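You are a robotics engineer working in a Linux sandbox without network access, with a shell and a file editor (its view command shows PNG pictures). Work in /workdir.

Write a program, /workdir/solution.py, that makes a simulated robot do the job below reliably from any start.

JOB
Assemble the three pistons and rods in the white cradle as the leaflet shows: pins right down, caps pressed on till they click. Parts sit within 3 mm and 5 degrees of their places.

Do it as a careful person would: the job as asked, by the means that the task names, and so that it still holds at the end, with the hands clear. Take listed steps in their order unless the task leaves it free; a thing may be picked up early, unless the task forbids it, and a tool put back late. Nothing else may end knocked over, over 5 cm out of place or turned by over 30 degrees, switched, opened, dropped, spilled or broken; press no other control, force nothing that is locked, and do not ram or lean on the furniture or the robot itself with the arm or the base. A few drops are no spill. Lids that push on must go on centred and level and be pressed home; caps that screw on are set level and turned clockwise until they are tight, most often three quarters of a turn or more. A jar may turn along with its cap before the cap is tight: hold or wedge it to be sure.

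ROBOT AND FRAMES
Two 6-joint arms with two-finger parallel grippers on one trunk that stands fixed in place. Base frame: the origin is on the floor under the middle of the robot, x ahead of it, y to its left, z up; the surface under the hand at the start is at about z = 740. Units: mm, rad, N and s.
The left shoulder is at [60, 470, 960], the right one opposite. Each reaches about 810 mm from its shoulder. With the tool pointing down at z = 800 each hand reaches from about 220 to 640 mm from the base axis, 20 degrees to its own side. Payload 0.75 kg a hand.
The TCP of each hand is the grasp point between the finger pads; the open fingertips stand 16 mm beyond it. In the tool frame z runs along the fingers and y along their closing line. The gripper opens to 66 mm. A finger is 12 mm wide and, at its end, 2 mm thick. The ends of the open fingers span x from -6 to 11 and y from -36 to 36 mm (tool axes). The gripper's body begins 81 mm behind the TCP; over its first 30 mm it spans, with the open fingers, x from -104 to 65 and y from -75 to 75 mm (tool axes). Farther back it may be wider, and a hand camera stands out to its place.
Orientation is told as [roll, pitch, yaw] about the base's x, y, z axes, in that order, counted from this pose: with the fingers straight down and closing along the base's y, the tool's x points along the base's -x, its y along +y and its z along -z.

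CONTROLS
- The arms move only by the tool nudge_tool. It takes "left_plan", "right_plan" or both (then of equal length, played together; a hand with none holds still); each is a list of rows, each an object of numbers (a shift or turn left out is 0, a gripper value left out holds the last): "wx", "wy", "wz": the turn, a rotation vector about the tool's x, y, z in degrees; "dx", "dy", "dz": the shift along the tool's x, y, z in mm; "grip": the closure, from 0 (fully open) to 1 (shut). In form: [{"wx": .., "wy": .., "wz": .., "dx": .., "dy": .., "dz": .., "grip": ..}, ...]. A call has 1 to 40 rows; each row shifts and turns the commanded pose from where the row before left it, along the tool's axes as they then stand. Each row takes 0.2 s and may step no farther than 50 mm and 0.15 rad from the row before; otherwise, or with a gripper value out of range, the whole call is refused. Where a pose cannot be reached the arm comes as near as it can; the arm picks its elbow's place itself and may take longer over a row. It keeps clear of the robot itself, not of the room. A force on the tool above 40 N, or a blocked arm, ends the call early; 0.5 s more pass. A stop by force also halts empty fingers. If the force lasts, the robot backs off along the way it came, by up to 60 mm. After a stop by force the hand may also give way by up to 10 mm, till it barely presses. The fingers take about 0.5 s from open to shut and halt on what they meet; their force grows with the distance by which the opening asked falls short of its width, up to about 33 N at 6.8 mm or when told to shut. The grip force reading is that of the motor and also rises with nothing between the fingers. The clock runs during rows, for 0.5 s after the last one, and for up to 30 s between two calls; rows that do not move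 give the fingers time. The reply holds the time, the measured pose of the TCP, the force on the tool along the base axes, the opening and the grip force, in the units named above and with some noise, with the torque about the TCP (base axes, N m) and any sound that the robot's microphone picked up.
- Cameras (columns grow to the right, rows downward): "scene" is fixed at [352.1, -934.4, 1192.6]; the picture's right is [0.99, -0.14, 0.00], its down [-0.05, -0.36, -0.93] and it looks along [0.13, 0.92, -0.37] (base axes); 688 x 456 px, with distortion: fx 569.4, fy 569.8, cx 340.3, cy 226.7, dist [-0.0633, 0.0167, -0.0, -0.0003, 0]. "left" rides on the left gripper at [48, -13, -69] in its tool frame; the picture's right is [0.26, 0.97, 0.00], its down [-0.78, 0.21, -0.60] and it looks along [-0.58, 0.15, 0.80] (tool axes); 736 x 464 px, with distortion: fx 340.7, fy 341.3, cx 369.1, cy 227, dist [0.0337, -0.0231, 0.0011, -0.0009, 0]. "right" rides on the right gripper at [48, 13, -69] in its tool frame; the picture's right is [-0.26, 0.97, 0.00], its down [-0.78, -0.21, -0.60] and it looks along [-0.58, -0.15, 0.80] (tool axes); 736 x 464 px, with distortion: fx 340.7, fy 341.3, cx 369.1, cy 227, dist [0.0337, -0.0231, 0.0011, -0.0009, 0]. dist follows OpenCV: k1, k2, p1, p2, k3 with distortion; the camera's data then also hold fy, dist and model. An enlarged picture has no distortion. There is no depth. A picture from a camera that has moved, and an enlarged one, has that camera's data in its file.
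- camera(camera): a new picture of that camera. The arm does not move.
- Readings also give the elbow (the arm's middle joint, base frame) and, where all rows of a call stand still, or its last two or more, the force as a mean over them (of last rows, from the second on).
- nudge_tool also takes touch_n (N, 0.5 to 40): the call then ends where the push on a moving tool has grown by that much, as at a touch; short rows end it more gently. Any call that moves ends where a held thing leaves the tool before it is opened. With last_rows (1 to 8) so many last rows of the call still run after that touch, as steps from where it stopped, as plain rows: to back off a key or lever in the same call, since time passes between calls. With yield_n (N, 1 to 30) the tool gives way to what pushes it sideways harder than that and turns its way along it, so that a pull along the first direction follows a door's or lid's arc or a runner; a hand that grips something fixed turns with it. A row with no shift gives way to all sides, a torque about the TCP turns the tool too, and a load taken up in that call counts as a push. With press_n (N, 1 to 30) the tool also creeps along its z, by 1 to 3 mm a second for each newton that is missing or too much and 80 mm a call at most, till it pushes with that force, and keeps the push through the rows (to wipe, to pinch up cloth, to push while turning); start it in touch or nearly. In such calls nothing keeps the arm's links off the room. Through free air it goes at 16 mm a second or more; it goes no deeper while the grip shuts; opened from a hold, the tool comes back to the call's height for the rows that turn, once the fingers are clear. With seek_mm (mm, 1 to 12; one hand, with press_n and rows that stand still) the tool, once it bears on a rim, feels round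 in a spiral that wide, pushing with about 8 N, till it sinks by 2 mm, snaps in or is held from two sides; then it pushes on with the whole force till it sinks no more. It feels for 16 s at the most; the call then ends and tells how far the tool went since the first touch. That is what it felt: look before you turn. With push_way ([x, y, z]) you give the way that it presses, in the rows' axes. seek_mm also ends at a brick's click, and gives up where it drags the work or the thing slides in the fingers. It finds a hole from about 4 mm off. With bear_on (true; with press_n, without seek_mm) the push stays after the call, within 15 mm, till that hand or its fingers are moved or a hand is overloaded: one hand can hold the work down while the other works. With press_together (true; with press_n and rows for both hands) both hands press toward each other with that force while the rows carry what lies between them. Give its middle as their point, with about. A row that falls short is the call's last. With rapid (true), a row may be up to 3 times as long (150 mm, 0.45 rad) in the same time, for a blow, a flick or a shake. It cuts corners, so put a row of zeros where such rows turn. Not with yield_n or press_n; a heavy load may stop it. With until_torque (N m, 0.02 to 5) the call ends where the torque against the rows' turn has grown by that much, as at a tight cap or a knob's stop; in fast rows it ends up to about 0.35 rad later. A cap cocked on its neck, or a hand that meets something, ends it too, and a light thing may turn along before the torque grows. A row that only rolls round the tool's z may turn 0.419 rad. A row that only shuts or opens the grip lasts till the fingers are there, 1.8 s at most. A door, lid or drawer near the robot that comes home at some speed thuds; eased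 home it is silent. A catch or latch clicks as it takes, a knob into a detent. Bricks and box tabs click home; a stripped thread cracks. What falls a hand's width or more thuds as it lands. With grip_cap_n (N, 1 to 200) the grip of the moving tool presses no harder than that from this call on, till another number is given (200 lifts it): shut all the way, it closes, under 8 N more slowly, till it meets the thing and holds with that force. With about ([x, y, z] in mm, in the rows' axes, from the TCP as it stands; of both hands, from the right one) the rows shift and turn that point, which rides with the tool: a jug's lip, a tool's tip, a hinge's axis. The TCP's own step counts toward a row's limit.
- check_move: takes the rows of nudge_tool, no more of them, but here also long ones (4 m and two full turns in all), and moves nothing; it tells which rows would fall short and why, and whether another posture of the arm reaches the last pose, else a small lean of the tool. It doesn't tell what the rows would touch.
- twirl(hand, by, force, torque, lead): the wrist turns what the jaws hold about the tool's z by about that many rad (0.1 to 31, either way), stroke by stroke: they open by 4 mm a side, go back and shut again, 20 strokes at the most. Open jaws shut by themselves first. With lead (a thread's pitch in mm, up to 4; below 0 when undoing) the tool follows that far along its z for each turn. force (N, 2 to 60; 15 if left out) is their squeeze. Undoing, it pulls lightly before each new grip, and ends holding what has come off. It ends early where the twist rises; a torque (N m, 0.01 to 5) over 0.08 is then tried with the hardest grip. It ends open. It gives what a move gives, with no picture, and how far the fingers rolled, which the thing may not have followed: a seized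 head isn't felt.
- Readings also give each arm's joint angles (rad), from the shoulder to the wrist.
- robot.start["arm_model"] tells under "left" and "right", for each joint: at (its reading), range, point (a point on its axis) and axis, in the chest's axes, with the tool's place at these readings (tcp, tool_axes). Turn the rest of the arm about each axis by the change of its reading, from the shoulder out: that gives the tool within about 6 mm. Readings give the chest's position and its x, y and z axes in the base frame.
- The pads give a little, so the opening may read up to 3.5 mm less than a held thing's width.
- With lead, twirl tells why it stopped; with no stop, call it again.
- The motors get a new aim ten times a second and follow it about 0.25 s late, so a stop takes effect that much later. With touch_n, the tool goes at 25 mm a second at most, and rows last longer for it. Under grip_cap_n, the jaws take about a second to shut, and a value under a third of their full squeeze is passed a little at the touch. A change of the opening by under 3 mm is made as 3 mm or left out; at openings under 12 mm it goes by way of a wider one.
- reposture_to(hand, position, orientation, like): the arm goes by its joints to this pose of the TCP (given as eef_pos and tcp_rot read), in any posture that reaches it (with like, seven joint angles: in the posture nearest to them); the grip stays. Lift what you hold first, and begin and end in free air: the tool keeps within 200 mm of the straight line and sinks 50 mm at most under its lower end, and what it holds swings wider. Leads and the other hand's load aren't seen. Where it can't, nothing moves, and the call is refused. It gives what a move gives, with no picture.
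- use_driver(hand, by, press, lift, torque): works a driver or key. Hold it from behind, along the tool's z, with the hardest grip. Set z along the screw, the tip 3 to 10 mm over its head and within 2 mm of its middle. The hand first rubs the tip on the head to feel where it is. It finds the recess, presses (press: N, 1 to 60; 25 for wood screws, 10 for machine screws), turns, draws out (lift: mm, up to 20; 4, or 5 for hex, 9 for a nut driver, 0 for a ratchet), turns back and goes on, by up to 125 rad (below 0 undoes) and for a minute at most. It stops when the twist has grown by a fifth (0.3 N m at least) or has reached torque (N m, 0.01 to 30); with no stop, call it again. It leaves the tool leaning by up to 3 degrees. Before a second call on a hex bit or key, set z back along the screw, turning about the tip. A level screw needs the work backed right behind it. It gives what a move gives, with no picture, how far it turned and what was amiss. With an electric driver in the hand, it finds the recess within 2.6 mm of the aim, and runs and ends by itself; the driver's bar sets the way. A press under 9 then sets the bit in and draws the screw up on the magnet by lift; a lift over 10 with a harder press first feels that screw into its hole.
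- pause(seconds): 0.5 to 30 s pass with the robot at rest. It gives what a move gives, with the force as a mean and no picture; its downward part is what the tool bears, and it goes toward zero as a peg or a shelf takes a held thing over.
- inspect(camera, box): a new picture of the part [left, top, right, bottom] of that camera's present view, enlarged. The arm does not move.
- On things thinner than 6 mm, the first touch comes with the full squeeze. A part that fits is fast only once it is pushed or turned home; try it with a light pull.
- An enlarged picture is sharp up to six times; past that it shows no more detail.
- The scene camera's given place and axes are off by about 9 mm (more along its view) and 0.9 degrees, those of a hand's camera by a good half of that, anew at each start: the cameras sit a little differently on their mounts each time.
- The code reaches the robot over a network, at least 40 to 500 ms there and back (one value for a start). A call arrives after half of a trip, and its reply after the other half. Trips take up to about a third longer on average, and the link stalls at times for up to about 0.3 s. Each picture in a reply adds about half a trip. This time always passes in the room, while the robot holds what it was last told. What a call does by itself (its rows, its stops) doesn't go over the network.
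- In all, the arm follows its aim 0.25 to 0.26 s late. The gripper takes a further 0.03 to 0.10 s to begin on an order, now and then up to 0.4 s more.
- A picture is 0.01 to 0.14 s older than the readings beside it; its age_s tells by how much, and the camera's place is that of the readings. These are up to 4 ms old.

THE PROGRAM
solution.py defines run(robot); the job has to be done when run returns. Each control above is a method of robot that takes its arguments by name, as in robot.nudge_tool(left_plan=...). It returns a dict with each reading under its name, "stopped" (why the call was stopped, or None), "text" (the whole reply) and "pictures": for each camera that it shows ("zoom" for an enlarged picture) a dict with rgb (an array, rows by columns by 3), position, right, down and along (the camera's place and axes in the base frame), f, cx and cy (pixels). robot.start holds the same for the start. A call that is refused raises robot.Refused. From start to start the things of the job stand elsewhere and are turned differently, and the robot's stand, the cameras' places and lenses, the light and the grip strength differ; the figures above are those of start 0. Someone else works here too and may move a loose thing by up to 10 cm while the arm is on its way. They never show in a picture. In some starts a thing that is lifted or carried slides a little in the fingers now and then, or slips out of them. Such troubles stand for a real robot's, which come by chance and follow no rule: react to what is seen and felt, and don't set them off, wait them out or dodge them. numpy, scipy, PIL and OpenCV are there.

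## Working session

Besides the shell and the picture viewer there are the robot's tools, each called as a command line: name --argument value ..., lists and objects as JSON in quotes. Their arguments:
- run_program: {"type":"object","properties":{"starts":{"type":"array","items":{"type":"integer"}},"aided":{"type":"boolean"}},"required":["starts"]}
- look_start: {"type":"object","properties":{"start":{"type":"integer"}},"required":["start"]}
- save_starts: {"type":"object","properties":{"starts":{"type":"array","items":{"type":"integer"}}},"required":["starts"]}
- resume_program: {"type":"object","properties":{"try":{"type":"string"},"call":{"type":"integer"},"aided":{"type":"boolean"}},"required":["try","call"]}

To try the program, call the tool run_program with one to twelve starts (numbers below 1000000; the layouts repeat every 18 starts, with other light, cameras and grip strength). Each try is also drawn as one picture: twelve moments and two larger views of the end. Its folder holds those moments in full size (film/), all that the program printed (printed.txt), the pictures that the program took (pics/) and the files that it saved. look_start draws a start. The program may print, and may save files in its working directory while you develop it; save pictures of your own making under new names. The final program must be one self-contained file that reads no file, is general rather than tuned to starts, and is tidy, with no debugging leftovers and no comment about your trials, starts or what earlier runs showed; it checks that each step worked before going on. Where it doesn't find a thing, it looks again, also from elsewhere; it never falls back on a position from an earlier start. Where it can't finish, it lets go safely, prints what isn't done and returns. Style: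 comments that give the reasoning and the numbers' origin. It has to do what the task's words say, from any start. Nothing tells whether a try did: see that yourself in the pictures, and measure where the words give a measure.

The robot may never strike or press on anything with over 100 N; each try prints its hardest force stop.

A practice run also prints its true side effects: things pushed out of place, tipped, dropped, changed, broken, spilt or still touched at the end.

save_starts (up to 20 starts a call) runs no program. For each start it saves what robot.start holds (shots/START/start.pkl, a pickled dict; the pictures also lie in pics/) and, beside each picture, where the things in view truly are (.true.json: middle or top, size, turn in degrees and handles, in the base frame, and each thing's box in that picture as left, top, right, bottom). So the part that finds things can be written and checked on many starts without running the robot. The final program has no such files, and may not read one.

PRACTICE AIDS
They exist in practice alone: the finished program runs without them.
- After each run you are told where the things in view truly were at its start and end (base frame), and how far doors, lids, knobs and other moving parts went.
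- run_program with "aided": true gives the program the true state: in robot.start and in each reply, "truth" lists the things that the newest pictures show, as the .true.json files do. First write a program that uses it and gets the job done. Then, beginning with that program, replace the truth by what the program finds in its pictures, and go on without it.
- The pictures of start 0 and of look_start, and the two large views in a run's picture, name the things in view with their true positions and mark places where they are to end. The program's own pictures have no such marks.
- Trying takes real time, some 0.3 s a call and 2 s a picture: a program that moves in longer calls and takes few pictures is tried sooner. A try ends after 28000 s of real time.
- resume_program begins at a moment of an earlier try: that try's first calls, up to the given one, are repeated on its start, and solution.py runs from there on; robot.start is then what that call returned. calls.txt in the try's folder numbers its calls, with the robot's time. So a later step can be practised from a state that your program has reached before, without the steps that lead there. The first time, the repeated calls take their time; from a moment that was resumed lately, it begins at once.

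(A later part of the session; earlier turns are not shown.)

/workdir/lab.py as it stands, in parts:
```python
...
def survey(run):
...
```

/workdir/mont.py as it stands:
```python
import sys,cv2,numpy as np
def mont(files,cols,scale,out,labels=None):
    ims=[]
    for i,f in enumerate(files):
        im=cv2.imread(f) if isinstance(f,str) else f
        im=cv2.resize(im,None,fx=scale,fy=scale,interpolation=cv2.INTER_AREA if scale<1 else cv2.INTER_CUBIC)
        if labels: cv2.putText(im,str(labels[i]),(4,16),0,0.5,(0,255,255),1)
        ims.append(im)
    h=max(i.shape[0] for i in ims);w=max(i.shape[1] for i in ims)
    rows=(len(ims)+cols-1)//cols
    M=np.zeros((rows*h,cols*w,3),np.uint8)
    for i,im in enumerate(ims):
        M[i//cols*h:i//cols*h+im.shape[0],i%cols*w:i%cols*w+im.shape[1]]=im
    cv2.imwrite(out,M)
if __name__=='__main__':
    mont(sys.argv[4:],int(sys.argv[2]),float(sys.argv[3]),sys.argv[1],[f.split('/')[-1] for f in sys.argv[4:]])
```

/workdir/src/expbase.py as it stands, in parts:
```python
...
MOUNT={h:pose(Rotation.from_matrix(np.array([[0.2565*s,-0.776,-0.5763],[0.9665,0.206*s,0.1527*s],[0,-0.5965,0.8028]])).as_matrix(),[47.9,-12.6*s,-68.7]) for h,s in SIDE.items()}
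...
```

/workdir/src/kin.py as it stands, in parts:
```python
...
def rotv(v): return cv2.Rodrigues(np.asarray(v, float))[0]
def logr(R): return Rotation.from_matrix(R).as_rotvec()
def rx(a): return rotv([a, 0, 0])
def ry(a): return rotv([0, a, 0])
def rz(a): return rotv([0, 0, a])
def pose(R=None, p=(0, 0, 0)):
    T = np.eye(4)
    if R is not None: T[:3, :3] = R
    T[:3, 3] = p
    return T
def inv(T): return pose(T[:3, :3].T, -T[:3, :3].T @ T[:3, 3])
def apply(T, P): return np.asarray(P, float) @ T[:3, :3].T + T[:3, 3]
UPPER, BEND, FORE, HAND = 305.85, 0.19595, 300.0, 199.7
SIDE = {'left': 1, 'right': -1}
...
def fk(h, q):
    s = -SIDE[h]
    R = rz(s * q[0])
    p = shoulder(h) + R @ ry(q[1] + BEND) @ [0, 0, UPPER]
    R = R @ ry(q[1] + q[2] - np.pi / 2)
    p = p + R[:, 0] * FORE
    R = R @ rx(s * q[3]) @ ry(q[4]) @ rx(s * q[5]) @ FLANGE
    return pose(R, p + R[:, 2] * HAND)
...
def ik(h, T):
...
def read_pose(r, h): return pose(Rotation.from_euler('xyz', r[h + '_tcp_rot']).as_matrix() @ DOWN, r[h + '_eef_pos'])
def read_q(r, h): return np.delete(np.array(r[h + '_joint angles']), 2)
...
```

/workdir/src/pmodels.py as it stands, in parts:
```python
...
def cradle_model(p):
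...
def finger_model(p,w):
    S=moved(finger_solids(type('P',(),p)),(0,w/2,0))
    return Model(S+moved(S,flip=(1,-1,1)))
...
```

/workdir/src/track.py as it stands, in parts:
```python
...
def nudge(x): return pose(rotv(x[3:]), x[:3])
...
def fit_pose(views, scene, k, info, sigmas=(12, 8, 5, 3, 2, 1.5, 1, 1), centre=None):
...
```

```bash
cd /workdir; cat >> lab.py <<'E'
CRP=pickle.load(open('/workdir/cr2.pkl','rb'))[0]; FGP=pickle.load(open('/workdir/fg.pkl','rb'))[0]
CRADLE=cradle_model(CRP); F66=finger_model(FGP,66.)
def sdf(v):
    I=v.smooth; warm=(I[...,0]-I[...,2]); tot=I.sum(2)
    m=((tot<150)|((tot<330)&(warm<12))&(I[...,1]<I[...,0]+8)).astype(np.uint8)
    return m
def fit_mount(vs,h):
    T,H,q=fit_pose(vs,[(F66,inv(MOUNT[h]))],0,np.diag([1/3**2]*3+[1/0.003**2]*3),(24,16,12,8,5,3,2,1.5,1,1))
    return inv(T),q
E
cat > t6.py <<'E'
from lab import *
import sys
def truthW(s):
    t=[x for x in json.load(open(f'shots/{s}/pics/000_scene.true.json'))['things'] if x['name']=='piston']
    P=np.array([x['centre'] for x in t]); d=P[0]-P[2]; a=np.arctan2(-d[0],d[1])
    return pose(rz(a),[*P[1][:2],740])@pose(None,[-8,-289,0])
for s in (0,11,4):
    vs=survey(f'runs/009_start{s}'); W=truthW(s); out=[]
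    for h in ('right','left'):
        g=[v for v in vs if v.cam==h]
        Mt,q=fit_mount(g[-15::5],h); print(s,h,gap(MOUNT[h],Mt)*[1,1,1,57.3,57.3,57.3],q)
        corr=np.eye(4)
        for i,v in enumerate(g):
            best=(-1,None)
            for a,b in [(0,0)]+[(a,b) for a in (-.06,0,.06) for b in (-.06,0,.06)]:
                T0=pose(rotv([a,b,0]))@inv(read_pose(v.e['last'],h)@corr@Mt)@W
                T1,H,q=fit_pose([v],[(CRADLE,T0),(F66,inv(Mt))],0,np.diag([1/30**2]*3+[1/0.1**2]*3),(12,8,6,4,3,2,1.5,1,1) if (i==0 or i>=len(g)-15) else (4,2,1.5,1,1))
                if q>best[0]: best=(q,T1,H)
                if q>0.68: break
            tool=W@inv(best[1])@inv(Mt); corr=inv(read_pose(v.e['last'],h))@tool
            out.append(dict(h=h,n=v.n,q=best[0],T=best[1],H=best[2],Mt=Mt,W=W,read=read_pose(v.e['last'],h),cam=v.read,qr=read_q(v.e['last'],h),cmd=v.e['cmd'][h],F=v.e['last'][h+'_ft_force']))
    print(np.round([o['q'] for o in out],2)[-32:])
    pickle.dump(out,open(f'kin{s}.pkl','wb'))
E
time python3 t6.py
cat > t7.py <<'E'
from lab import *
import sys
out=pickle.load(open(f'kin{sys.argv[1]}.pkl','rb'))
for i,o in enumerate(out[:72]):
    h=o['h']; tool=o['W']@inv(o['T'])@inv(o['Mt']); qr=ik(h,o['cam']@inv(MOUNT[h])); j=i//12
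    if i%12==0: print('joint',j); q0=ik(h,o['cmd'])[j]-0.015
    print(f"{1000*(ik(h,o['cmd'])[j]-q0):4.0f}",'read-cmd',np.round(1000*(qr-ik(h,o['cmd']))).astype(int),'true-read',np.round(1000*(ik(h,tool)-qr)).astype(int))
E
python3 t7.py 0
```

```text
0 right [ 0.47  2.79  5.45  0.04 -0.04  0.36] 0.6266266266266266
0 left [-4.02 -1.72 -0.38  0.03  0.05 -0.05] 0.3978142076502732
[0.77 0.75 0.61 0.83 0.82 0.76 0.8  0.79 0.9  0.83 0.8  0.8  0.81 0.89 0.8  0.83 0.6  0.75 0.77 0.81 0.86 0.75 0.78 0.78 0.77 0.79 0.84 0.92 0.83 0.84 0.85 0.75]
11 right [-0.39 -4.13 -2.44 -0.01 -0.01 -0.02] 0.2
11 left [-0.89 -3.52  3.61  0.06 -0.08  0.08] 0.501004016064257
[0.83 0.82 0.67 0.78 0.87 0.78 0.78 0.75 0.7  0.72 0.75 0.76 0.84 0.84 0.8  0.86 0.68 0.73 0.79 0.83 0.73 0.67 0.7  0.76 0.64 0.75 0.53 0.67 0.76 0.57 0.83 0.7 ]
4 right [ 2.46 -1.54 -2.09 -0.02  0.05 -0.  ] 0.26989426822481916
4 left [ 1.39 -2.86  2.75  0.03  0.1   0.08] 0.6192592592592593
[0.8  0.82 0.71 0.83 0.86 0.81 0.77 0.71 0.82 0.73 0.79 0.71 0.88 0.82 0.74 0.5  0.71 0.73 0.82 0.79 0.81 0.77 0.73 0.79 0.74 0.76 0.34 0.85 0.8  0.61 0.29 0.74]
joint 0
  15 read-cmd [-7  6 16  0 -6  3] true-read [  -4   56  -95   17   92 -102]
  30 read-cmd [-4  6 16  0  0  2] true-read [  -3   57  -96   15   93 -100]
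  45 read-cmd [-2  7 15 -2 -2  3] true-read [  -4   56  -95   17   92 -102]
  60 read-cmd [-4  8 14  0 -1  2] true-read [  -4   56  -95   16   92 -102]
  45 read-cmd [ 5 10 14  2  3  2] true-read [  -4   56  -95   16   92 -102]
  30 read-cmd [ 6 10 16 -2  4  2] true-read [  -4   56  -96   16   92 -101]
  15 read-cmd [ 3  9 18 -2 -5  2] true-read [  -3   56  -96   16   93 -101]
   0 read-cmd [ 4  9 17  0  0  2] true-read [  -4   56  -94   17   91 -102]
 -15 read-cmd [ 6  9 18 -3 -1  1] true-read [  -4   56  -96   17   93 -102]
 -30 read-cmd [ 2  9 18  2  0 -2] true-read [  -3   55  -93   19   90 -101]
 -15 read-cmd [-3  9 18 -3 -3  0] true-read [  -3   56  -94   17   92 -101]
   0 read-cmd [-5 11 15  0  4  0] true-read [  -3   56  -95   16   93 -101]
joint 1
  15 read-cmd [-5  4 16  1 -5  0] true-read [  -4   55  -94   17   92 -102]
  30 read-cmd [-5  5 16  2 -2  0] true-read [  -4   55  -95   18   93 -102]
  45 read-cmd [-5  2 16 -3 -2  0] true-read [  -4   54  -94   18   92 -103]
  60 read-cmd [-4  2 16 -4  0  3] true-read [  -5   55  -96   19   94 -103]
  45 read-cmd [-4 17 16 -4  0  2] true-read [  -4   56  -97   19   94 -103]
  30 read-cmd [-4 33 14 -1 -4  2] true-read [  -4   55  -94   19   93 -103]
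  15 read-cmd [-4 42 14 -1  3  2] true-read [  -4   55  -94   19   91 -103]
   0 read-cmd [-4 39 15 -1 -1  2] true-read [  -4   56  -96   18   93 -102]
 -15 read-cmd [-4 43 12  1  7  0] true-read [  -4   55  -94   19   90 -103]
 -30 read-cmd [-4 39 11  2  5  0] true-read [  -3   57  -96   17   92 -101]
 -15 read-cmd [-4 26 13  2 -5  0] true-read [  -3   55  -93   17   91 -101]
   0 read-cmd [-3 11 14  1  0  0] true-read [  -4   56  -95   17   92 -102]
joint 2
  15 read-cmd [-4 10  5  1 -1 -1] true-read [  -4   56  -95   17   92 -102]
  30 read-cmd [-4 11  4  1  5 -1] true-read [  -3   54  -92   16   91 -101]
  45 read-cmd [-4 12 11 -1 -5  0] true-read [  -3   54  -92   17   91 -101]
  60 read-cmd [-4 15  0 -3  7  2] true-read [  -4   54  -93   19   92 -103]
  45 read-cmd [-4 16 15  0  2  1] true-read [  -4   54  -92   17   92 -101]
  30 read-cmd [-3 17  9  0  6  1] true-read [  -4   55  -94   16   92 -101]
  15 read-cmd [-3 16 12  0  6  1] true-read [  -4   54  -91   18   88 -103]
   0 read-cmd [-4 16  9  0  7  1] true-read [  -4   57  -97   17   93 -102]
 -15 read-cmd [-4 16 19  1 -1  0] true-read [  -3   57  -96   16   93 -101]
 -30 read-cmd [-4 15 14  1  6 -1] true-read [  -3   58  -99   17   94 -102]
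 -15 read-cmd [-4 15 -5  4  1 -3] true-read [  -3   57  -97   16   93 -100]
   0 read-cmd [-4 16 -1  0  2 -2] true-read [  -3   57  -97   17   93 -102]
joint 3
  15 read-cmd [-4 16 -2 -6  6 -3] true-read [  -3   56  -94   15   91 -100]
  30 read-cmd [-4 17  5 -5  0 -3] true-read [  -3   55  -93   16   91 -100]
  45 read-cmd [-4 16  6 -2 -1 -3] true-read [  -4   55  -94   16   91 -100]
  60 read-cmd [-4 17  6 -2  0 -4] true-read [ -3  55 -94  14  92 -97]
  45 read-cmd [-4 16  6  0  4 -3] true-read [ -3  56 -95  15  92 -99]
  30 read-cmd [-4 17  6  5  3 -3] true-read [  -4   55  -94   17   91 -100]
  15 read-cmd [-4 16  6  6  6 -2] true-read [  -3   56  -95   15   93 -100]
   0 read-cmd [-3 16  7  5 -2 -1] true-read [  -4   56  -96   17   93 -102]
 -15 read-cmd [-3 16  7  5  2 -1] true-read [  -4   57  -96   18   93 -103]
 -30 read-cmd [-4 16  7  5  5 -1] true-read [  -4   57  -96   18   93 -103]
 -15 read-cmd [-4 17  6 -4  4 -1] true-read [  -3   55  -94   17   92 -101]
   0 read-cmd [-4 17  9  1 -3 -2] true-read [  -4   54  -92   17   90 -101]
joint 4
  15 read-cmd [-4 16 11  0 -6 -2] true-read [  -4   56  -94   18   91 -102]
  30 read-cmd [-4 17 10 -1 -8 -2] true-read [  -4   55  -93   17   91 -101]
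  45 read-cmd [-3 16 12 -2 -3  0] true-read [  -3   56  -96   15   92 -100]
  60 read-cmd [-3 15 13 -2  2 -1] true-read [ -3  57 -98  15  94 -99]
  45 read-cmd [-3 16 10 -2  3 -1] true-read [  -3   57  -97   16   94 -101]
  30 read-cmd [-3 16  9  4  8 -3] true-read [  -3   55  -94   16   91 -100]
  15 read-cmd [-2 16  9  0  3 -2] true-read [  -4   56  -96   17   93 -102]
   0 read-cmd [-3 16  9 -4 -4  4] true-read [  -4   56  -96   18   93 -102]
 -15 read-cmd [-3 16  8 -1 -2  2] true-read [  -3   56  -95   17   92 -101]
 -30 read-cmd [-3 15 11 -1  5  3] true-read [  -4   57  -97   18   93 -102]
 -15 read-cmd [-3 17  8  1 -3  1] true-read [  -4   54  -92   17   90 -101]
   0 read-cmd [-3 16 11  0 -2  1] true-read [  -3   56  -94   17   91 -101]
joint 5
  15 read-cmd [-3 17 11  2 -3 -7] true-read [  -4   55  -93   17   91 -101]
  30 read-cmd [-3 17 11  1  0 -7] true-read [  -4   55  -94   18   91 -102]
  45 read-cmd [-3 17 11 -5 -4  0] true-read [  -4   55  -93   17   90 -102]
  60 read-cmd [-3 17 11 -2 -2 -8] true-read [  -4   54  -92   17   90 -101]
  45 read-cmd [-3 16 11 -3  2  6] true-read [  -4   55  -92   18   89 -102]
  30 read-cmd [-3 16 10 -1  1  6] true-read [  -3   56  -95   17   92 -101]
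  15 read-cmd [-3 17 10  0  2  5] true-read [  -3   56  -95   18   92 -101]
   0 read-cmd [-3 16 11  0  5 10] true-read [  -4   56  -94   18   91 -102]
 -15 read-cmd [-3 16 11 -4  1 10] true-read [  -4   56  -96   17   93 -102]
 -30 read-cmd [-3 17  9 -2  2  6] true-read [  -3   55  -94   17   92 -101]
 -15 read-cmd [-3 17  9 -2 -1 -9] true-read [  -3   55  -94   17   91 -101]
   0 read-cmd [-3 16 12  0  4 -7] true-read [  -3   57  -97   17   93 -101]
real	0m59.810s
user	1m36.563s
sys	0m3.831s
```

```bash
cd /workdir; cat > t8.py <<'E'
from lab import *
from scipy.optimize import least_squares
def lever(h,q):
    """horizontal levers about shoulder, elbow, (forearm roll), wrist pitch"""
    a=q[1]+BEND; p=q[1]+q[2]-np.pi/2
    T=fk(h,q); R=rz(-SIDE[h]*q[0]); z=R.T@T[:3,2]
    e=UPPER*np.sin(a); w=FORE*np.cos(p); t=100*z[0]
    Rf=ry(p); ax4=Rf[:,0]; ax5=(Rf@rx(-SIDE[h]*q[3]))[:,1]; g=np.array([0,0,-1.])
    m=np.cross(100*z,g)
    return np.array([0,(e+0.7*w+0.5*t)/400,(0.7*w+0.5*t)/250,-SIDE[h]*m@ax4/100,m@ax5/100,0])
for s in (0,11,4):
    out=pickle.load(open(f'kin{s}.pkl','rb')); D=[o for o in out[72:]+out[:72:12] if o['q']>0.6]
    for o in D: o['qr']=ik(o['h'],o['cam']@inv(MOUNT[o['h']])); o['lv']=lever(o['h'],o['qr'])
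    for mode in ('off','off+flex','off+flex+mount','all'):
        def res(x,raw=False):
            W=D[0]['W']@nudge(np.r_[x[:3],0,0,x[3]]); R=[]
            for o in D:
                h=o['h']; y=x[4:28] if h=='right' else x[28:52]
                C=fk(h,o['qr']+y[:6]+y[6:12]*o['lv']+y[18:24]*(o['qr']-[.7,.8,1,0,1,0]))@o['Mt']@nudge(y[12:18])
                e=gap(o['T'],inv(C)@W)
                if raw: R.append(gap(W@inv(o['T'])@inv(o['Mt']),C@inv(o['Mt']))*[1,1,1,57.3,57.3,57.3]); continue
                L=np.linalg.cholesky(np.linalg.inv(np.linalg.inv(o['H'])+np.diag([.3**2]*3+[.002**2]*3))); R.append(L.T@e)
            if raw: return np.array(R)
            sg=np.r_[[.1]*6,[.05 if 'flex' in mode or mode=='all' else 1e-5]*6,([3]*3+[.02]*3 if 'mount' in mode or mode=='all' else [1e-4]*6),[.02 if mode=='all' else 1e-5]*6]
            return np.r_[np.concatenate(R),x/np.r_[20,20,3,.05,sg,sg]]
        r=least_squares(res,np.zeros(52),x_scale=np.r_[1,1,1,.01,np.tile(np.r_[[.01]*12,1,1,1,[.01]*9],2)]); x=r.x
        print(s,mode,'rms',res(x,True).std(0),'W',x[:3],round(x[3]*57.3,2))
        if mode!='off+flex':
          for y in (x[4:28],x[28:]): print('    off',np.round(y[:6]*1000),'flex',np.round(y[7:11]*1000),'mount',y[12:15],np.round(y[15:18]*1000),'gain',np.round(y[18:]*1000))
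E
python3 t8.py
```

```text
0 off rms [1.07 1.07 0.9  0.2  0.25 0.12] W [ -2.37 -14.78  -3.28] -0.93
    off [-15.  18. -12.  11.  49. -90.] flex [-0.  0.  0. -0.] mount [0. 0. 0.] [-0.  0.  0.] gain [-0. -0.  0. -0.  0.  0.]
    off [  8.  -4.  19.  -6. -11.  18.] flex [0. 0. 0. 0.] mount [-0. -0. -0.] [ 0. -0. -0.] gain [ 0.  0.  0. -0. -0.  0.]
0 off+flex rms [1.04 0.89 0.75 0.21 0.22 0.09] W [ -2.93 -15.55  -1.46] -0.8
0 off+flex+mount rms [0.41 0.25 0.27 0.1  0.09 0.06] W [ -5.09 -13.81   1.45] -0.55
    off [-13.   0.   2.  10.  48. -89.] flex [-1.  5. -2. -0.] mount [0.19 0.37 1.27] [ 4.  5. -1.] gain [-0. -0.  0. -0. -0. -0.]
    off [ 9. -4.  8. -4.  7. 26.] flex [ 1. -3.  2.  2.] mount [-1.47  0.08 -3.92] [-4. -2.  1.] gain [ 0. -0.  0. -0. -0. -0.]
0 all rms [0.38 0.24 0.25 0.1  0.08 0.06] W [ -4.45 -12.97   1.07] -0.47
    off [-12.  12. -21.  10.  53. -90.] flex [ -7.  25.  -5. -16.] mount [0.2  0.52 1.24] [ 4.  5. -1.] gain [-2.  3.  1. -4. -7. -0.]
    off [ 7.  0.  1. -4.  8. 26.] flex [-4.  7. -0. -2.] mount [-1.47 -0.07 -3.59] [-4. -2.  1.] gain [ 2.  4.  2. -1. -2.  0.]
11 off rms [3.34 1.89 2.09 0.36 0.44 0.26] W [ 11.21  -7.34 -13.31] 1.31
    off [-20.   7.  35.  54. -63.  -1.] flex [-0. -0.  0. -0.] mount [ 0. -0. -0.] [1. 0. 0.] gain [ 0. -0.  0. -0. -0.  0.]
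    off [-14.  44. -32.  12.  -5.  17.] flex [-0. -0.  0. -0.] mount [-0. -0. -0.] [ 0. -0. -0.] gain [-0. -0.  0. -0.  0.  0.]
11 off+flex rms [3.12 1.78 1.88 0.42 0.42 0.23] W [ 12.76  -4.44 -10.91] 1.34
11 off+flex+mount rms [0.48 0.3  0.28 0.08 0.09 0.04] W [ 3.93 -7.4   1.78] 0.35
    off [-16. -14.   3.  56.  -8.  23.] flex [ 9. -3.  4.  0.] mount [ 3.15 -2.72 -7.33] [ 5.  3. -6.] gain [ 0.  0.  0. -0. -0. -0.]
    off [-6. -9.  6.  6.  3. 10.] flex [ 5. -2. -1. -1.] mount [0.56 0.9  0.54] [ 9. -5. -6.] gain [ 0.  0. -0. -0.  0.  0.]
11 all rms [0.45 0.29 0.28 0.08 0.09 0.05] W [ 3.48 -7.37  2.2 ] 0.35
    off [-16.  -7.  -3.  56.  -6.  23.] flex [ 1.  7.  3. -6.] mount [ 3.15 -2.84 -7.14] [ 5.  3. -6.] gain [ 2.  3. -1. -1. -5.  0.]
    off [-6. -8. 11.  6.  0. 10.] flex [ 2. -5. -1. 10.] mount [0.55 0.94 0.51] [ 9. -5. -6.] gain [0. 4. 3. 1. 8. 0.]
4 off rms [1.47 1.32 1.14 0.25 0.26 0.16] W [  3.95 -11.32  -8.29] 1.46
    off [ 22.  -1.  29. -65. -36.   1.] flex [0. 0. 0. 0.] mount [ 0. -0. -0.] [0. 0. 0.] gain [ 0. -0.  0. -0. -0.  0.]
    off [-21.  41. -50.  45.  54. -87.] flex [-0.  0. -0.  0.] mount [-0.  0.  0.] [-0. -0. -0.] gain [-0. -0.  0.  0. -0.  0.]
4 off+flex rms [1.33 1.   0.96 0.27 0.23 0.1 ] W [ 3.09 -8.98 -3.74] 1.27
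4 off+flex+mount rms [0.39 0.3  0.35 0.13 0.08 0.05] W [-0.06 -7.02  0.98] 0.82
    off [ 30.  10.  -7. -65.  -0.  18.] flex [-3. -2.  8.  3.] mount [ 1.69  2.15 -5.23] [1. 7. 1.] gain [ 0.  0.  0. -0. -0. -0.]
    off [-22.  -9.  -1.  45.  43. -91.] flex [ 5.  2. -4. -0.] mount [-0.13 -0.09  1.24] [-1. -1.  4.] gain [-0.  0.  0. -0.  0.  0.]
4 all rms [0.36 0.29 0.32 0.12 0.09 0.06] W [-0.31 -6.81  1.49] 0.8
    off [ 31.  18. -17. -65.   3.  19.] flex [-11.  10.   8.  -4.] mount [ 1.74  2.05 -4.95] [1. 7. 1.] gain [ 3.  5.  1. -1. -4. -0.]
    off [-22.  16. -19.  45.  42. -91.] flex [-18.  24. -15.   5.] mount [-0.1  -0.24  1.62] [-0. -0.  4.] gain [ 0. 17.  5. -8.  5.  0.]
```

```bash
cd /workdir
cat >> src/kin.py <<'E'
def jacobian(h, q, point=(0, 0, 0)):
    T = fk(h, q); J = np.zeros((6, 6))
    for j in range(6):
        U = fk(h, q + 1e-5 * np.eye(6)[j])
        J[:, j] = np.r_[apply(U, point) - apply(T, point), logr(U[:3, :3] @ T[:3, :3].T)] / 1e-5
    return J
E
cat > t9.py <<'E'
from lab import *
for s in (0,11,4):
    log=[e for e in pickle.load(open(f'runs/009_start{s}/log.pkl','rb')) if e['name']=='nudge_tool' and 'right_plan' in e['args']][2:75]
    E=[];Tq=[]
    for e in log:
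        r=e['r']; q=ik('right',read_pose(r,'right')); J=jacobian('right',q); J[:3]/=1000
        Tq.append(J.T@np.r_[r['right_ft_force'],r['right_torque']]); E.append(q-ik('right',e['cmd']['right']))
    E=np.array(E);Tq=np.array(Tq)
    for j in range(6):
        k,c=np.polyfit(E[:,j],Tq[:,j],1); print(s,j,'K',round(k,1),'zero at',round(-c/k*1000,1),'r',round(np.corrcoef(E[:,j],Tq[:,j])[0,1],2),'range',np.round(np.percentile(E[:,j],[2,98])*1000),np.round(np.percentile(Tq[:,j],[2,98]),2))
E
python3 t9.py
```

```text
0 0 K 42.6 zero at 1.9 r 0.37 range [-5.  7.] [-0.77  0.33]
0 1 K 58.9 zero at 18.8 r 0.51 range [ 5. 43.] [-1.63  2.17]
0 2 K 103.2 zero at 6.5 r 0.36 range [-5. 20.] [-2.28  3.1 ]
0 3 K 2.8 zero at 7.1 r 0.07 range [-5.  6.] [-0.25  0.2 ]
0 4 K 107.6 zero at -2.6 r 0.43 range [-8.  8.] [-1.8   2.07]
0 5 K 10.6 zero at 0.6 r 0.65 range [-7. 11.] [-0.13  0.12]
11 0 K 11.6 zero at 7.2 r 0.09 range [-6.  5.] [-0.82  0.49]
11 1 K 41.7 zero at 22.0 r 0.35 range [ 7. 37.] [-1.81  1.12]
11 2 K 8.1 zero at -36.5 r 0.02 range [-1. 15.] [-2.33  2.78]
11 3 K 11.0 zero at 1.7 r 0.28 range [-7.  7.] [-0.23  0.21]
11 4 K 154.1 zero at 0.4 r 0.59 range [-5. 11.] [-1.88  1.94]
11 5 K 7.4 zero at 0.7 r 0.41 range [-9.  9.] [-0.12  0.11]
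4 0 K 39.6 zero at 3.0 r 0.32 range [-5.  7.] [-0.77  0.48]
4 1 K 56.9 zero at 21.4 r 0.59 range [ 9. 44.] [-1.45  1.6 ]
4 2 K 42.5 zero at -5.8 r 0.17 range [-4. 18.] [-1.59  2.99]
4 3 K 8.4 zero at 7.3 r 0.2 range [-5.  7.] [-0.3  0.2]
4 4 K 86.1 zero at -2.1 r 0.43 range [-5. 11.] [-1.4   2.06]
4 5 K 7.1 zero at 1.1 r 0.43 range [-11.  10.] [-0.1   0.11]
```

```bash
cd /workdir && ls -la && wc -l src/*.py lab.py && ls runs
```

```text
total 640
drwxr-xr-x  8 agent agent   4096 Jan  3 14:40 .
drwxr-xr-x 22 root  root    4096 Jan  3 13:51 ..
-rw-r--r--  1 agent agent   2157 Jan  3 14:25 cr.pkl
-rw-r--r--  1 agent agent   2198 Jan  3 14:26 cr2.pkl
-rw-r--r--  1 agent agent    460 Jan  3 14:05 dry.py
-rw-r--r--  1 agent agent   1016 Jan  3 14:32 exp.py
-rw-r--r--  1 agent agent   6581 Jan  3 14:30 fg.pkl
-rw-r--r--  1 agent agent    616 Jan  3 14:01 geo.py
-rw-r--r--  1 agent agent 114701 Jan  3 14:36 kin0.pkl
-rw-r--r--  1 agent agent 114701 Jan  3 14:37 kin11.pkl
-rw-r--r--  1 agent agent 114701 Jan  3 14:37 kin4.pkl
-rw-r--r--  1 agent agent   4500 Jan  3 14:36 lab.py
-rw-r--r--  1 agent agent 171897 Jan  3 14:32 log.pkl
-rw-r--r--  1 agent agent    788 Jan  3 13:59 mont.py
-rw-r--r--  1 agent agent   3589 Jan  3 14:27 parts.pkl
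drwxr-xr-x  2 agent agent   4096 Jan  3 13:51 pics
drwxr-xr-x 13 agent agent   4096 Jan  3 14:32 runs
drwxr-xr-x 20 agent agent   4096 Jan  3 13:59 shots
-rw-r--r--  1 agent agent   5872 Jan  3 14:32 solution.py
drwxr-xr-x  2 agent agent   4096 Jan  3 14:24 src
drwxr-xr-x  3 agent agent   4096 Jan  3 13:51 start0
-rw-r--r--  1 agent agent    432 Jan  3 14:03 t1.py
-rw-r--r--  1 agent agent    416 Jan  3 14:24 t2.py
-rw-r--r--  1 agent agent   1107 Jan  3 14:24 t3.py
-rw-r--r--  1 agent agent   2249 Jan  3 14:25 t4.py
-rw-r--r--  1 agent agent   1719 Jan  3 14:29 t5.py
-rw-r--r--  1 agent agent   1391 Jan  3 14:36 t6.py
-rw-r--r--  1 agent agent    429 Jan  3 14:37 t7.py
-rw-r--r--  1 agent agent   2010 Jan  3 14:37 t8.py
-rw-r--r--  1 agent agent    701 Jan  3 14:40 t9.py
drwxr-xr-x  2 agent agent   4096 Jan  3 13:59 viz
   42 src/expbase.py
   56 src/kin.py
  167 src/mesh.py
   58 src/pmodels.py
   76 src/track.py
   88 lab.py
  487 total
002_start1
003_start0
004_start11
004_start8
005_start0
006_start0
007_start0
008_start0
009_start0
009_start11
009_start4
```

```bash
cd /workdir && cat src/kin.py src/mesh.py
```

```text
import numpy as np, cv2, pickle
from scipy.spatial.transform import Rotation

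DOWN = np.diag([-1.0, 1.0, -1.0])
def rotv(v): return cv2.Rodrigues(np.asarray(v, float))[0]
def logr(R): return Rotation.from_matrix(R).as_rotvec()
def rx(a): return rotv([a, 0, 0])
def ry(a): return rotv([0, a, 0])
def rz(a): return rotv([0, 0, a])
def pose(R=None, p=(0, 0, 0)):
    T = np.eye(4)
    if R is not None: T[:3, :3] = R
    T[:3, 3] = p
    return T
def inv(T): return pose(T[:3, :3].T, -T[:3, :3].T @ T[:3, 3])
def apply(T, P): return np.asarray(P, float) @ T[:3, :3].T + T[:3, 3]
UPPER, BEND, FORE, HAND = 305.85, 0.19595, 300.0, 199.7
SIDE = {'left': 1, 'right': -1}
def shoulder(h): return np.array([60.0, 470.0 * SIDE[h], 960.0])
FLANGE = np.array([[0., 0, 1], [0, 1, 0], [-1, 0, 0]])
def fk(h, q):
    s = -SIDE[h]
    R = rz(s * q[0])
    p = shoulder(h) + R @ ry(q[1] + BEND) @ [0, 0, UPPER]
    R = R @ ry(q[1] + q[2] - np.pi / 2)
    p = p + R[:, 0] * FORE
    R = R @ rx(s * q[3]) @ ry(q[4]) @ rx(s * q[5]) @ FLANGE
    return pose(R, p + R[:, 2] * HAND)
def wrist_reach(h, T): return np.linalg.norm(T[:3, 3] - T[:3, 2] * HAND - shoulder(h))
def ik(h, T):
    s = -SIDE[h]
    w = T[:3, 3] - T[:3, 2] * HAND - shoulder(h)
    L = min(np.linalg.norm(w), UPPER + FORE - 1e-6)
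    az = np.arctan2(w[1], w[0])
    e = np.arccos((L * L - UPPER ** 2 - FORE ** 2) / (2 * UPPER * FORE))
    a = np.arctan2(np.hypot(w[0], w[1]), w[2]) - np.arctan2(FORE * np.sin(e), UPPER + FORE * np.cos(e))
    q1, q2 = a - BEND, e + BEND
    M = (rz(az) @ ry(q1 + q2 - np.pi / 2)).T @ T[:3, :3] @ FLANGE.T
    return np.array([s * az, q1, q2, s * np.arctan2(M[1, 0], -M[2, 0]), np.arccos(np.clip(M[0, 0], -1, 1)), s * np.arctan2(M[0, 1], M[0, 2])])
def read_pose(r, h): return pose(Rotation.from_euler('xyz', r[h + '_tcp_rot']).as_matrix() @ DOWN, r[h + '_eef_pos'])
def read_q(r, h): return np.delete(np.array(r[h + '_joint angles']), 2)
def lean(az, tilt, roll=0): return rz(az) @ ry(-tilt) @ DOWN @ rz(roll)
def rows_between(A, B, step=30, turn=0.1, n=None):
    rv = logr(A[:3, :3].T @ B[:3, :3]); d = B[:3, 3] - A[:3, 3]
    n = n or int(max(1, np.ceil(np.linalg.norm(d) / step), np.ceil(np.linalg.norm(rv) / turn)))
    rows = []
    for i in range(n):
        v = (A[:3, :3] @ rotv(rv * i / n)).T @ d / n
        rows.append(dict(zip(('dx', 'dy', 'dz', 'wx', 'wy', 'wz'), map(float, [*v, *np.degrees(rv / n)]))))
    return rows
def jacobian(h, q, point=(0, 0, 0)):
    T = fk(h, q); J = np.zeros((6, 6))
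    for j in range(6):
        U = fk(h, q + 1e-5 * np.eye(6)[j])
        J[:, j] = np.r_[apply(U, point) - apply(T, point), logr(U[:3, :3] @ T[:3, :3].T)] / 1e-5
    return J
WOOD, WHITE, GREEN, IRON, COPPER, SHINY, BLACK, BROWN, FINGER = range(9)
PALETTE = np.array([[190, 140, 95], [230, 222, 195], [55, 120, 95], [80, 76, 78], [150, 75, 25], [170, 165, 165],
                    [25, 22, 20], [105, 62, 38], [35, 30, 25]], float)


def ears(P):
    """Triangles of a plane polygon, by cutting off ears."""
    P = P - P.mean(0)
    n = np.cross(P, np.roll(P, -1, 0)).sum(0)
    left, out = list(range(len(P))), []
    turn = lambda a, b, c: np.cross(b - a, c - a) @ n
    while len(left) > 3:
        for k in range(len(left)):
            t = [left[k - 1], left[k], left[(k + 1) % len(left)]]
            a, b, c = P[t]
            Q = P[[i for i in left if i not in t]]
            if turn(a, b, c) > 1e-9 and not ((turn(a, b, Q) > 0) & (turn(b, c, Q) > 0) & (turn(c, a, Q) > 0)).any():
                break
        out.append(t)
        del left[k]
    return out + [left]


def loft(rings, stuff, ring=False):
    rings = np.array(rings, float)
    m, n = rings.shape[:2]
    V, F = rings.reshape(-1, 3), []
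    for j in range(m if ring else m - 1):
        k = (j + 1) % m
        for i in range(n):
            a, b, c, d = j * n + i, j * n + (i + 1) % n, k * n + (i + 1) % n, k * n + i
            F += [[a, b, c], [a, c, d]]
    if not ring:
        F += [t[::-1] for t in ears(rings[0])] + [[i + (m - 1) * n for i in t] for t in ears(rings[-1])]
    F = np.array(F)
    return V, (F if np.linalg.det(V[F]).sum() > 0 else F[:, ::-1]), stuff


def at(outline, axis, value):
    return np.insert(np.array(outline, float), axis, value, axis=1)


def prism(outline, axis, lo, hi, stuff):
    return loft([at(outline, axis, lo), at(outline, axis, hi)], stuff)


def box(x0, x1, y0, y1, z0, z1, stuff):
    return prism([(x0, y0), (x1, y0), (x1, y1), (x0, y1)], 2, z0, z1, stuff)


def arc(r, a0=0.0, a1=360.0, n=32, centre=(0, 0)):
    a = np.radians(np.linspace(a0, a1, n, endpoint=abs(a1 - a0) < 360))
    return r * np.c_[np.cos(a), np.sin(a)] + centre


def lathe(profile, axis, stuff, centre=(0, 0), n=32, ring=False):
    return loft([at(arc(r, n=n, centre=centre), axis, h) for r, h in profile], stuff, ring)


def moved(solids, shift=(0, 0, 0), flip=(1, 1, 1)):
    return [(V * flip + shift, F if np.prod(flip) > 0 else F[:, ::-1], s) for V, F, s in solids]


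class Model:
    def __init__(self, solids, marks=()):
        self.tris = np.concatenate([V[F] for V, F, _ in solids])
        self.stuff = np.concatenate([[s] * len(F) for _, F, s in solids])
        N = np.cross(self.tris[:, 1] - self.tris[:, 0], self.tris[:, 2] - self.tris[:, 0])
        self.normal = N / (np.linalg.norm(N, axis=1, keepdims=True) + 1e-12)
        edges, first = [], 0
        for V, F, _ in solids:
            owner = {(f[k - 1], f[k]): first + i for i, f in enumerate(F) for k in range(3)}
            edges += [(V[a], V[b], self.normal[i], self.normal[owner[b, a]]) for (a, b), i in owner.items() if a < b]
            first += len(F)
        self.raw = np.array(edges + [(a, b, n, n) for line, n in marks for a, b in zip(line, line[1:])], float)
        bend = (self.raw[:, 2] * self.raw[:, 3]).sum(1)
        mark = np.arange(len(self.raw)) >= len(edges)
        keep = np.flatnonzero((bend < 0.9995) | mark)
        count = np.ceil(np.linalg.norm(self.raw[keep, 1] - self.raw[keep, 0], axis=1) / 5 + 1e-9).astype(int)
        self.eid = np.repeat(keep, count)
        self.f0 = np.concatenate([np.arange(c) / c for c in count]); self.df = 1.0 / np.repeat(count, count)
        E = self.raw[self.eid]
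        self.a = E[:, 0] + (E[:, 1] - E[:, 0]) * self.f0[:, None]
        self.d = (E[:, 1] - E[:, 0]) * self.df[:, None]
        self.n1, self.n2 = E[:, 2], E[:, 3]
        self.mark, self.sharp = mark[self.eid], bend[self.eid] < 0.85


class View:
    def __init__(self, pic):
        self.rgb = np.asarray(pic['rgb'], np.float32)
        self.f, self.c = float(pic['f']), np.array([pic['cx'], pic['cy']], float)
        if 'dist' in pic:
            K = np.array([[self.f, 0, self.c[0]], [0, pic['fy'], self.c[1]], [0, 0, 1]])
            self.rgb = cv2.undistort(self.rgb, K, np.array(pic['dist']), None, np.array([[self.f, 0, self.c[0]], [0, self.f, self.c[1]], [0, 0, 1]]))
        self.size = np.array(self.rgb.shape[1::-1])
        self.read = pose(Rotation.from_matrix(np.c_[pic['right'], pic['down'], pic['along']]).as_matrix(), pic['position'])
        self.smooth = cv2.GaussianBlur(self.rgb, (0, 0), 0.8)

    def project(self, P):
        return self.f * P[..., :2] / np.maximum(P[..., 2:], 1.0) + self.c

    def rays(self, uv):
        return np.c_[(uv - self.c) / self.f, np.ones(len(uv))]

    def inside(self, uv, margin=3):
        return ((uv > margin) & (uv < self.size - 1 - margin)).all(-1)

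    def sample(self, uv):
        uv = uv.astype(np.float32)
        return cv2.remap(self.smooth, uv[..., 0], uv[..., 1], cv2.INTER_LINEAR, borderMode=cv2.BORDER_REPLICATE)


def cast(scene, rays):
    """scene: (model, pose in camera). Gives depth, stuff, normal, owner of what each ray meets first."""
    n = len(rays)
    depth, stuff, normal, owner = np.full(n, np.inf), np.full(n, WOOD), np.zeros((n, 3)), np.full(n, -1)
    r32 = rays.astype(np.float32)
    lo, hi = rays[:, :2].min(0), rays[:, :2].max(0)
    for k, (model, T) in enumerate(scene):
        P = apply(T, model.tris)
        N = model.normal @ T[:3, :3].T
        off = (N * P[:, 0]).sum(1)
        xy = P[..., :2] / np.maximum(P[..., 2:], 1e-3)
        near = (P[..., 2].min(1) < 1) | ((xy.max(1) > lo) & (xy.min(1) < hi)).all(1)
        use = np.flatnonzero((off < 0) & (P[..., 2].max(1) > 1) & near)
        if not len(use):
            continue
        P = P[use]
        hit = np.ones((n, len(use)), bool)
        for i in range(3):
            hit &= r32 @ np.cross(P[:, i - 1], P[:, i]).T.astype(np.float32) <= 0
        r, t = np.nonzero(hit)
        t = use[t]
        z = off[t] / np.minimum((rays[r] * N[t]).sum(1), -1e-9)
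        order = np.argsort(-z)
        order = order[z[order] < depth[r[order]]]
        r, t = r[order], t[order]
        depth[r], stuff[r], normal[r], owner[r] = z[order], model.stuff[t], N[t], k
    return depth, stuff, normal, owner


def outline(view, scene, k, most=400, step=3.0):
    """Points on those edges of scene[k] that show in the view."""
    model, T = scene[k]
    A, D = apply(T, model.a), model.d @ T[:3, :3].T
    eye = inv(T)[:3, 3] - model.a
    f1, f2 = (eye * model.n1).sum(1) > 0, (eye * model.n2).sum(1) > 0
    ua, ub = view.project(A), view.project(A + D)
    ok = ((f1 != f2) | ((model.sharp | model.mark) & f1)) & (A[:, 2] > 10) & (view.inside(ua) | view.inside(ub))
    run = np.cumsum(np.linalg.norm(ub - ua, axis=1) * ok)
    step = max(step, run[-1] / (2 * most))
    s = np.arange(step / 2, run[-1], step)
    if not len(s):
        return None
    i = np.searchsorted(run, s)
    frac = 1 - (run[i] - s) / np.linalg.norm(ub - ua, axis=1)[i]
    P = A[i] + D[i] * frac[:, None]
    uv, n = view.project(P), (ub - ua)[i][:, ::-1] * (1, -1)
    n /= np.linalg.norm(n, axis=1, keepdims=True)
    gap = 1.0
    z, stuff, normal, owner = (v.reshape(3, len(P), *v.shape[1:]) for v in cast(scene, view.rays(np.r_[uv, uv - gap * n, uv + gap * n])))
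    seen = view.inside(uv) & (z[0] > P[:, 2] - 0.4) & (owner[1:] == k).any(0)
    same = (stuff[1] == stuff[2]) & ((normal[1] * normal[2]).sum(1) > 0.85) & (np.abs(np.minimum(z[1], 1e6) - np.minimum(z[2], 1e6)) < 2 + 8 * P[:, 2] / view.f)
    keep = seen & (~same | model.mark[i])
    return dict(seg=i[keep], frac=frac[keep], P=(model.a[i] + model.d[i] * frac[:, None])[keep], uv=uv[keep], n=n[keep],
                stuff=stuff[1:, keep].T, owner=owner[1:, keep].T, mark=model.mark[i][keep])
```

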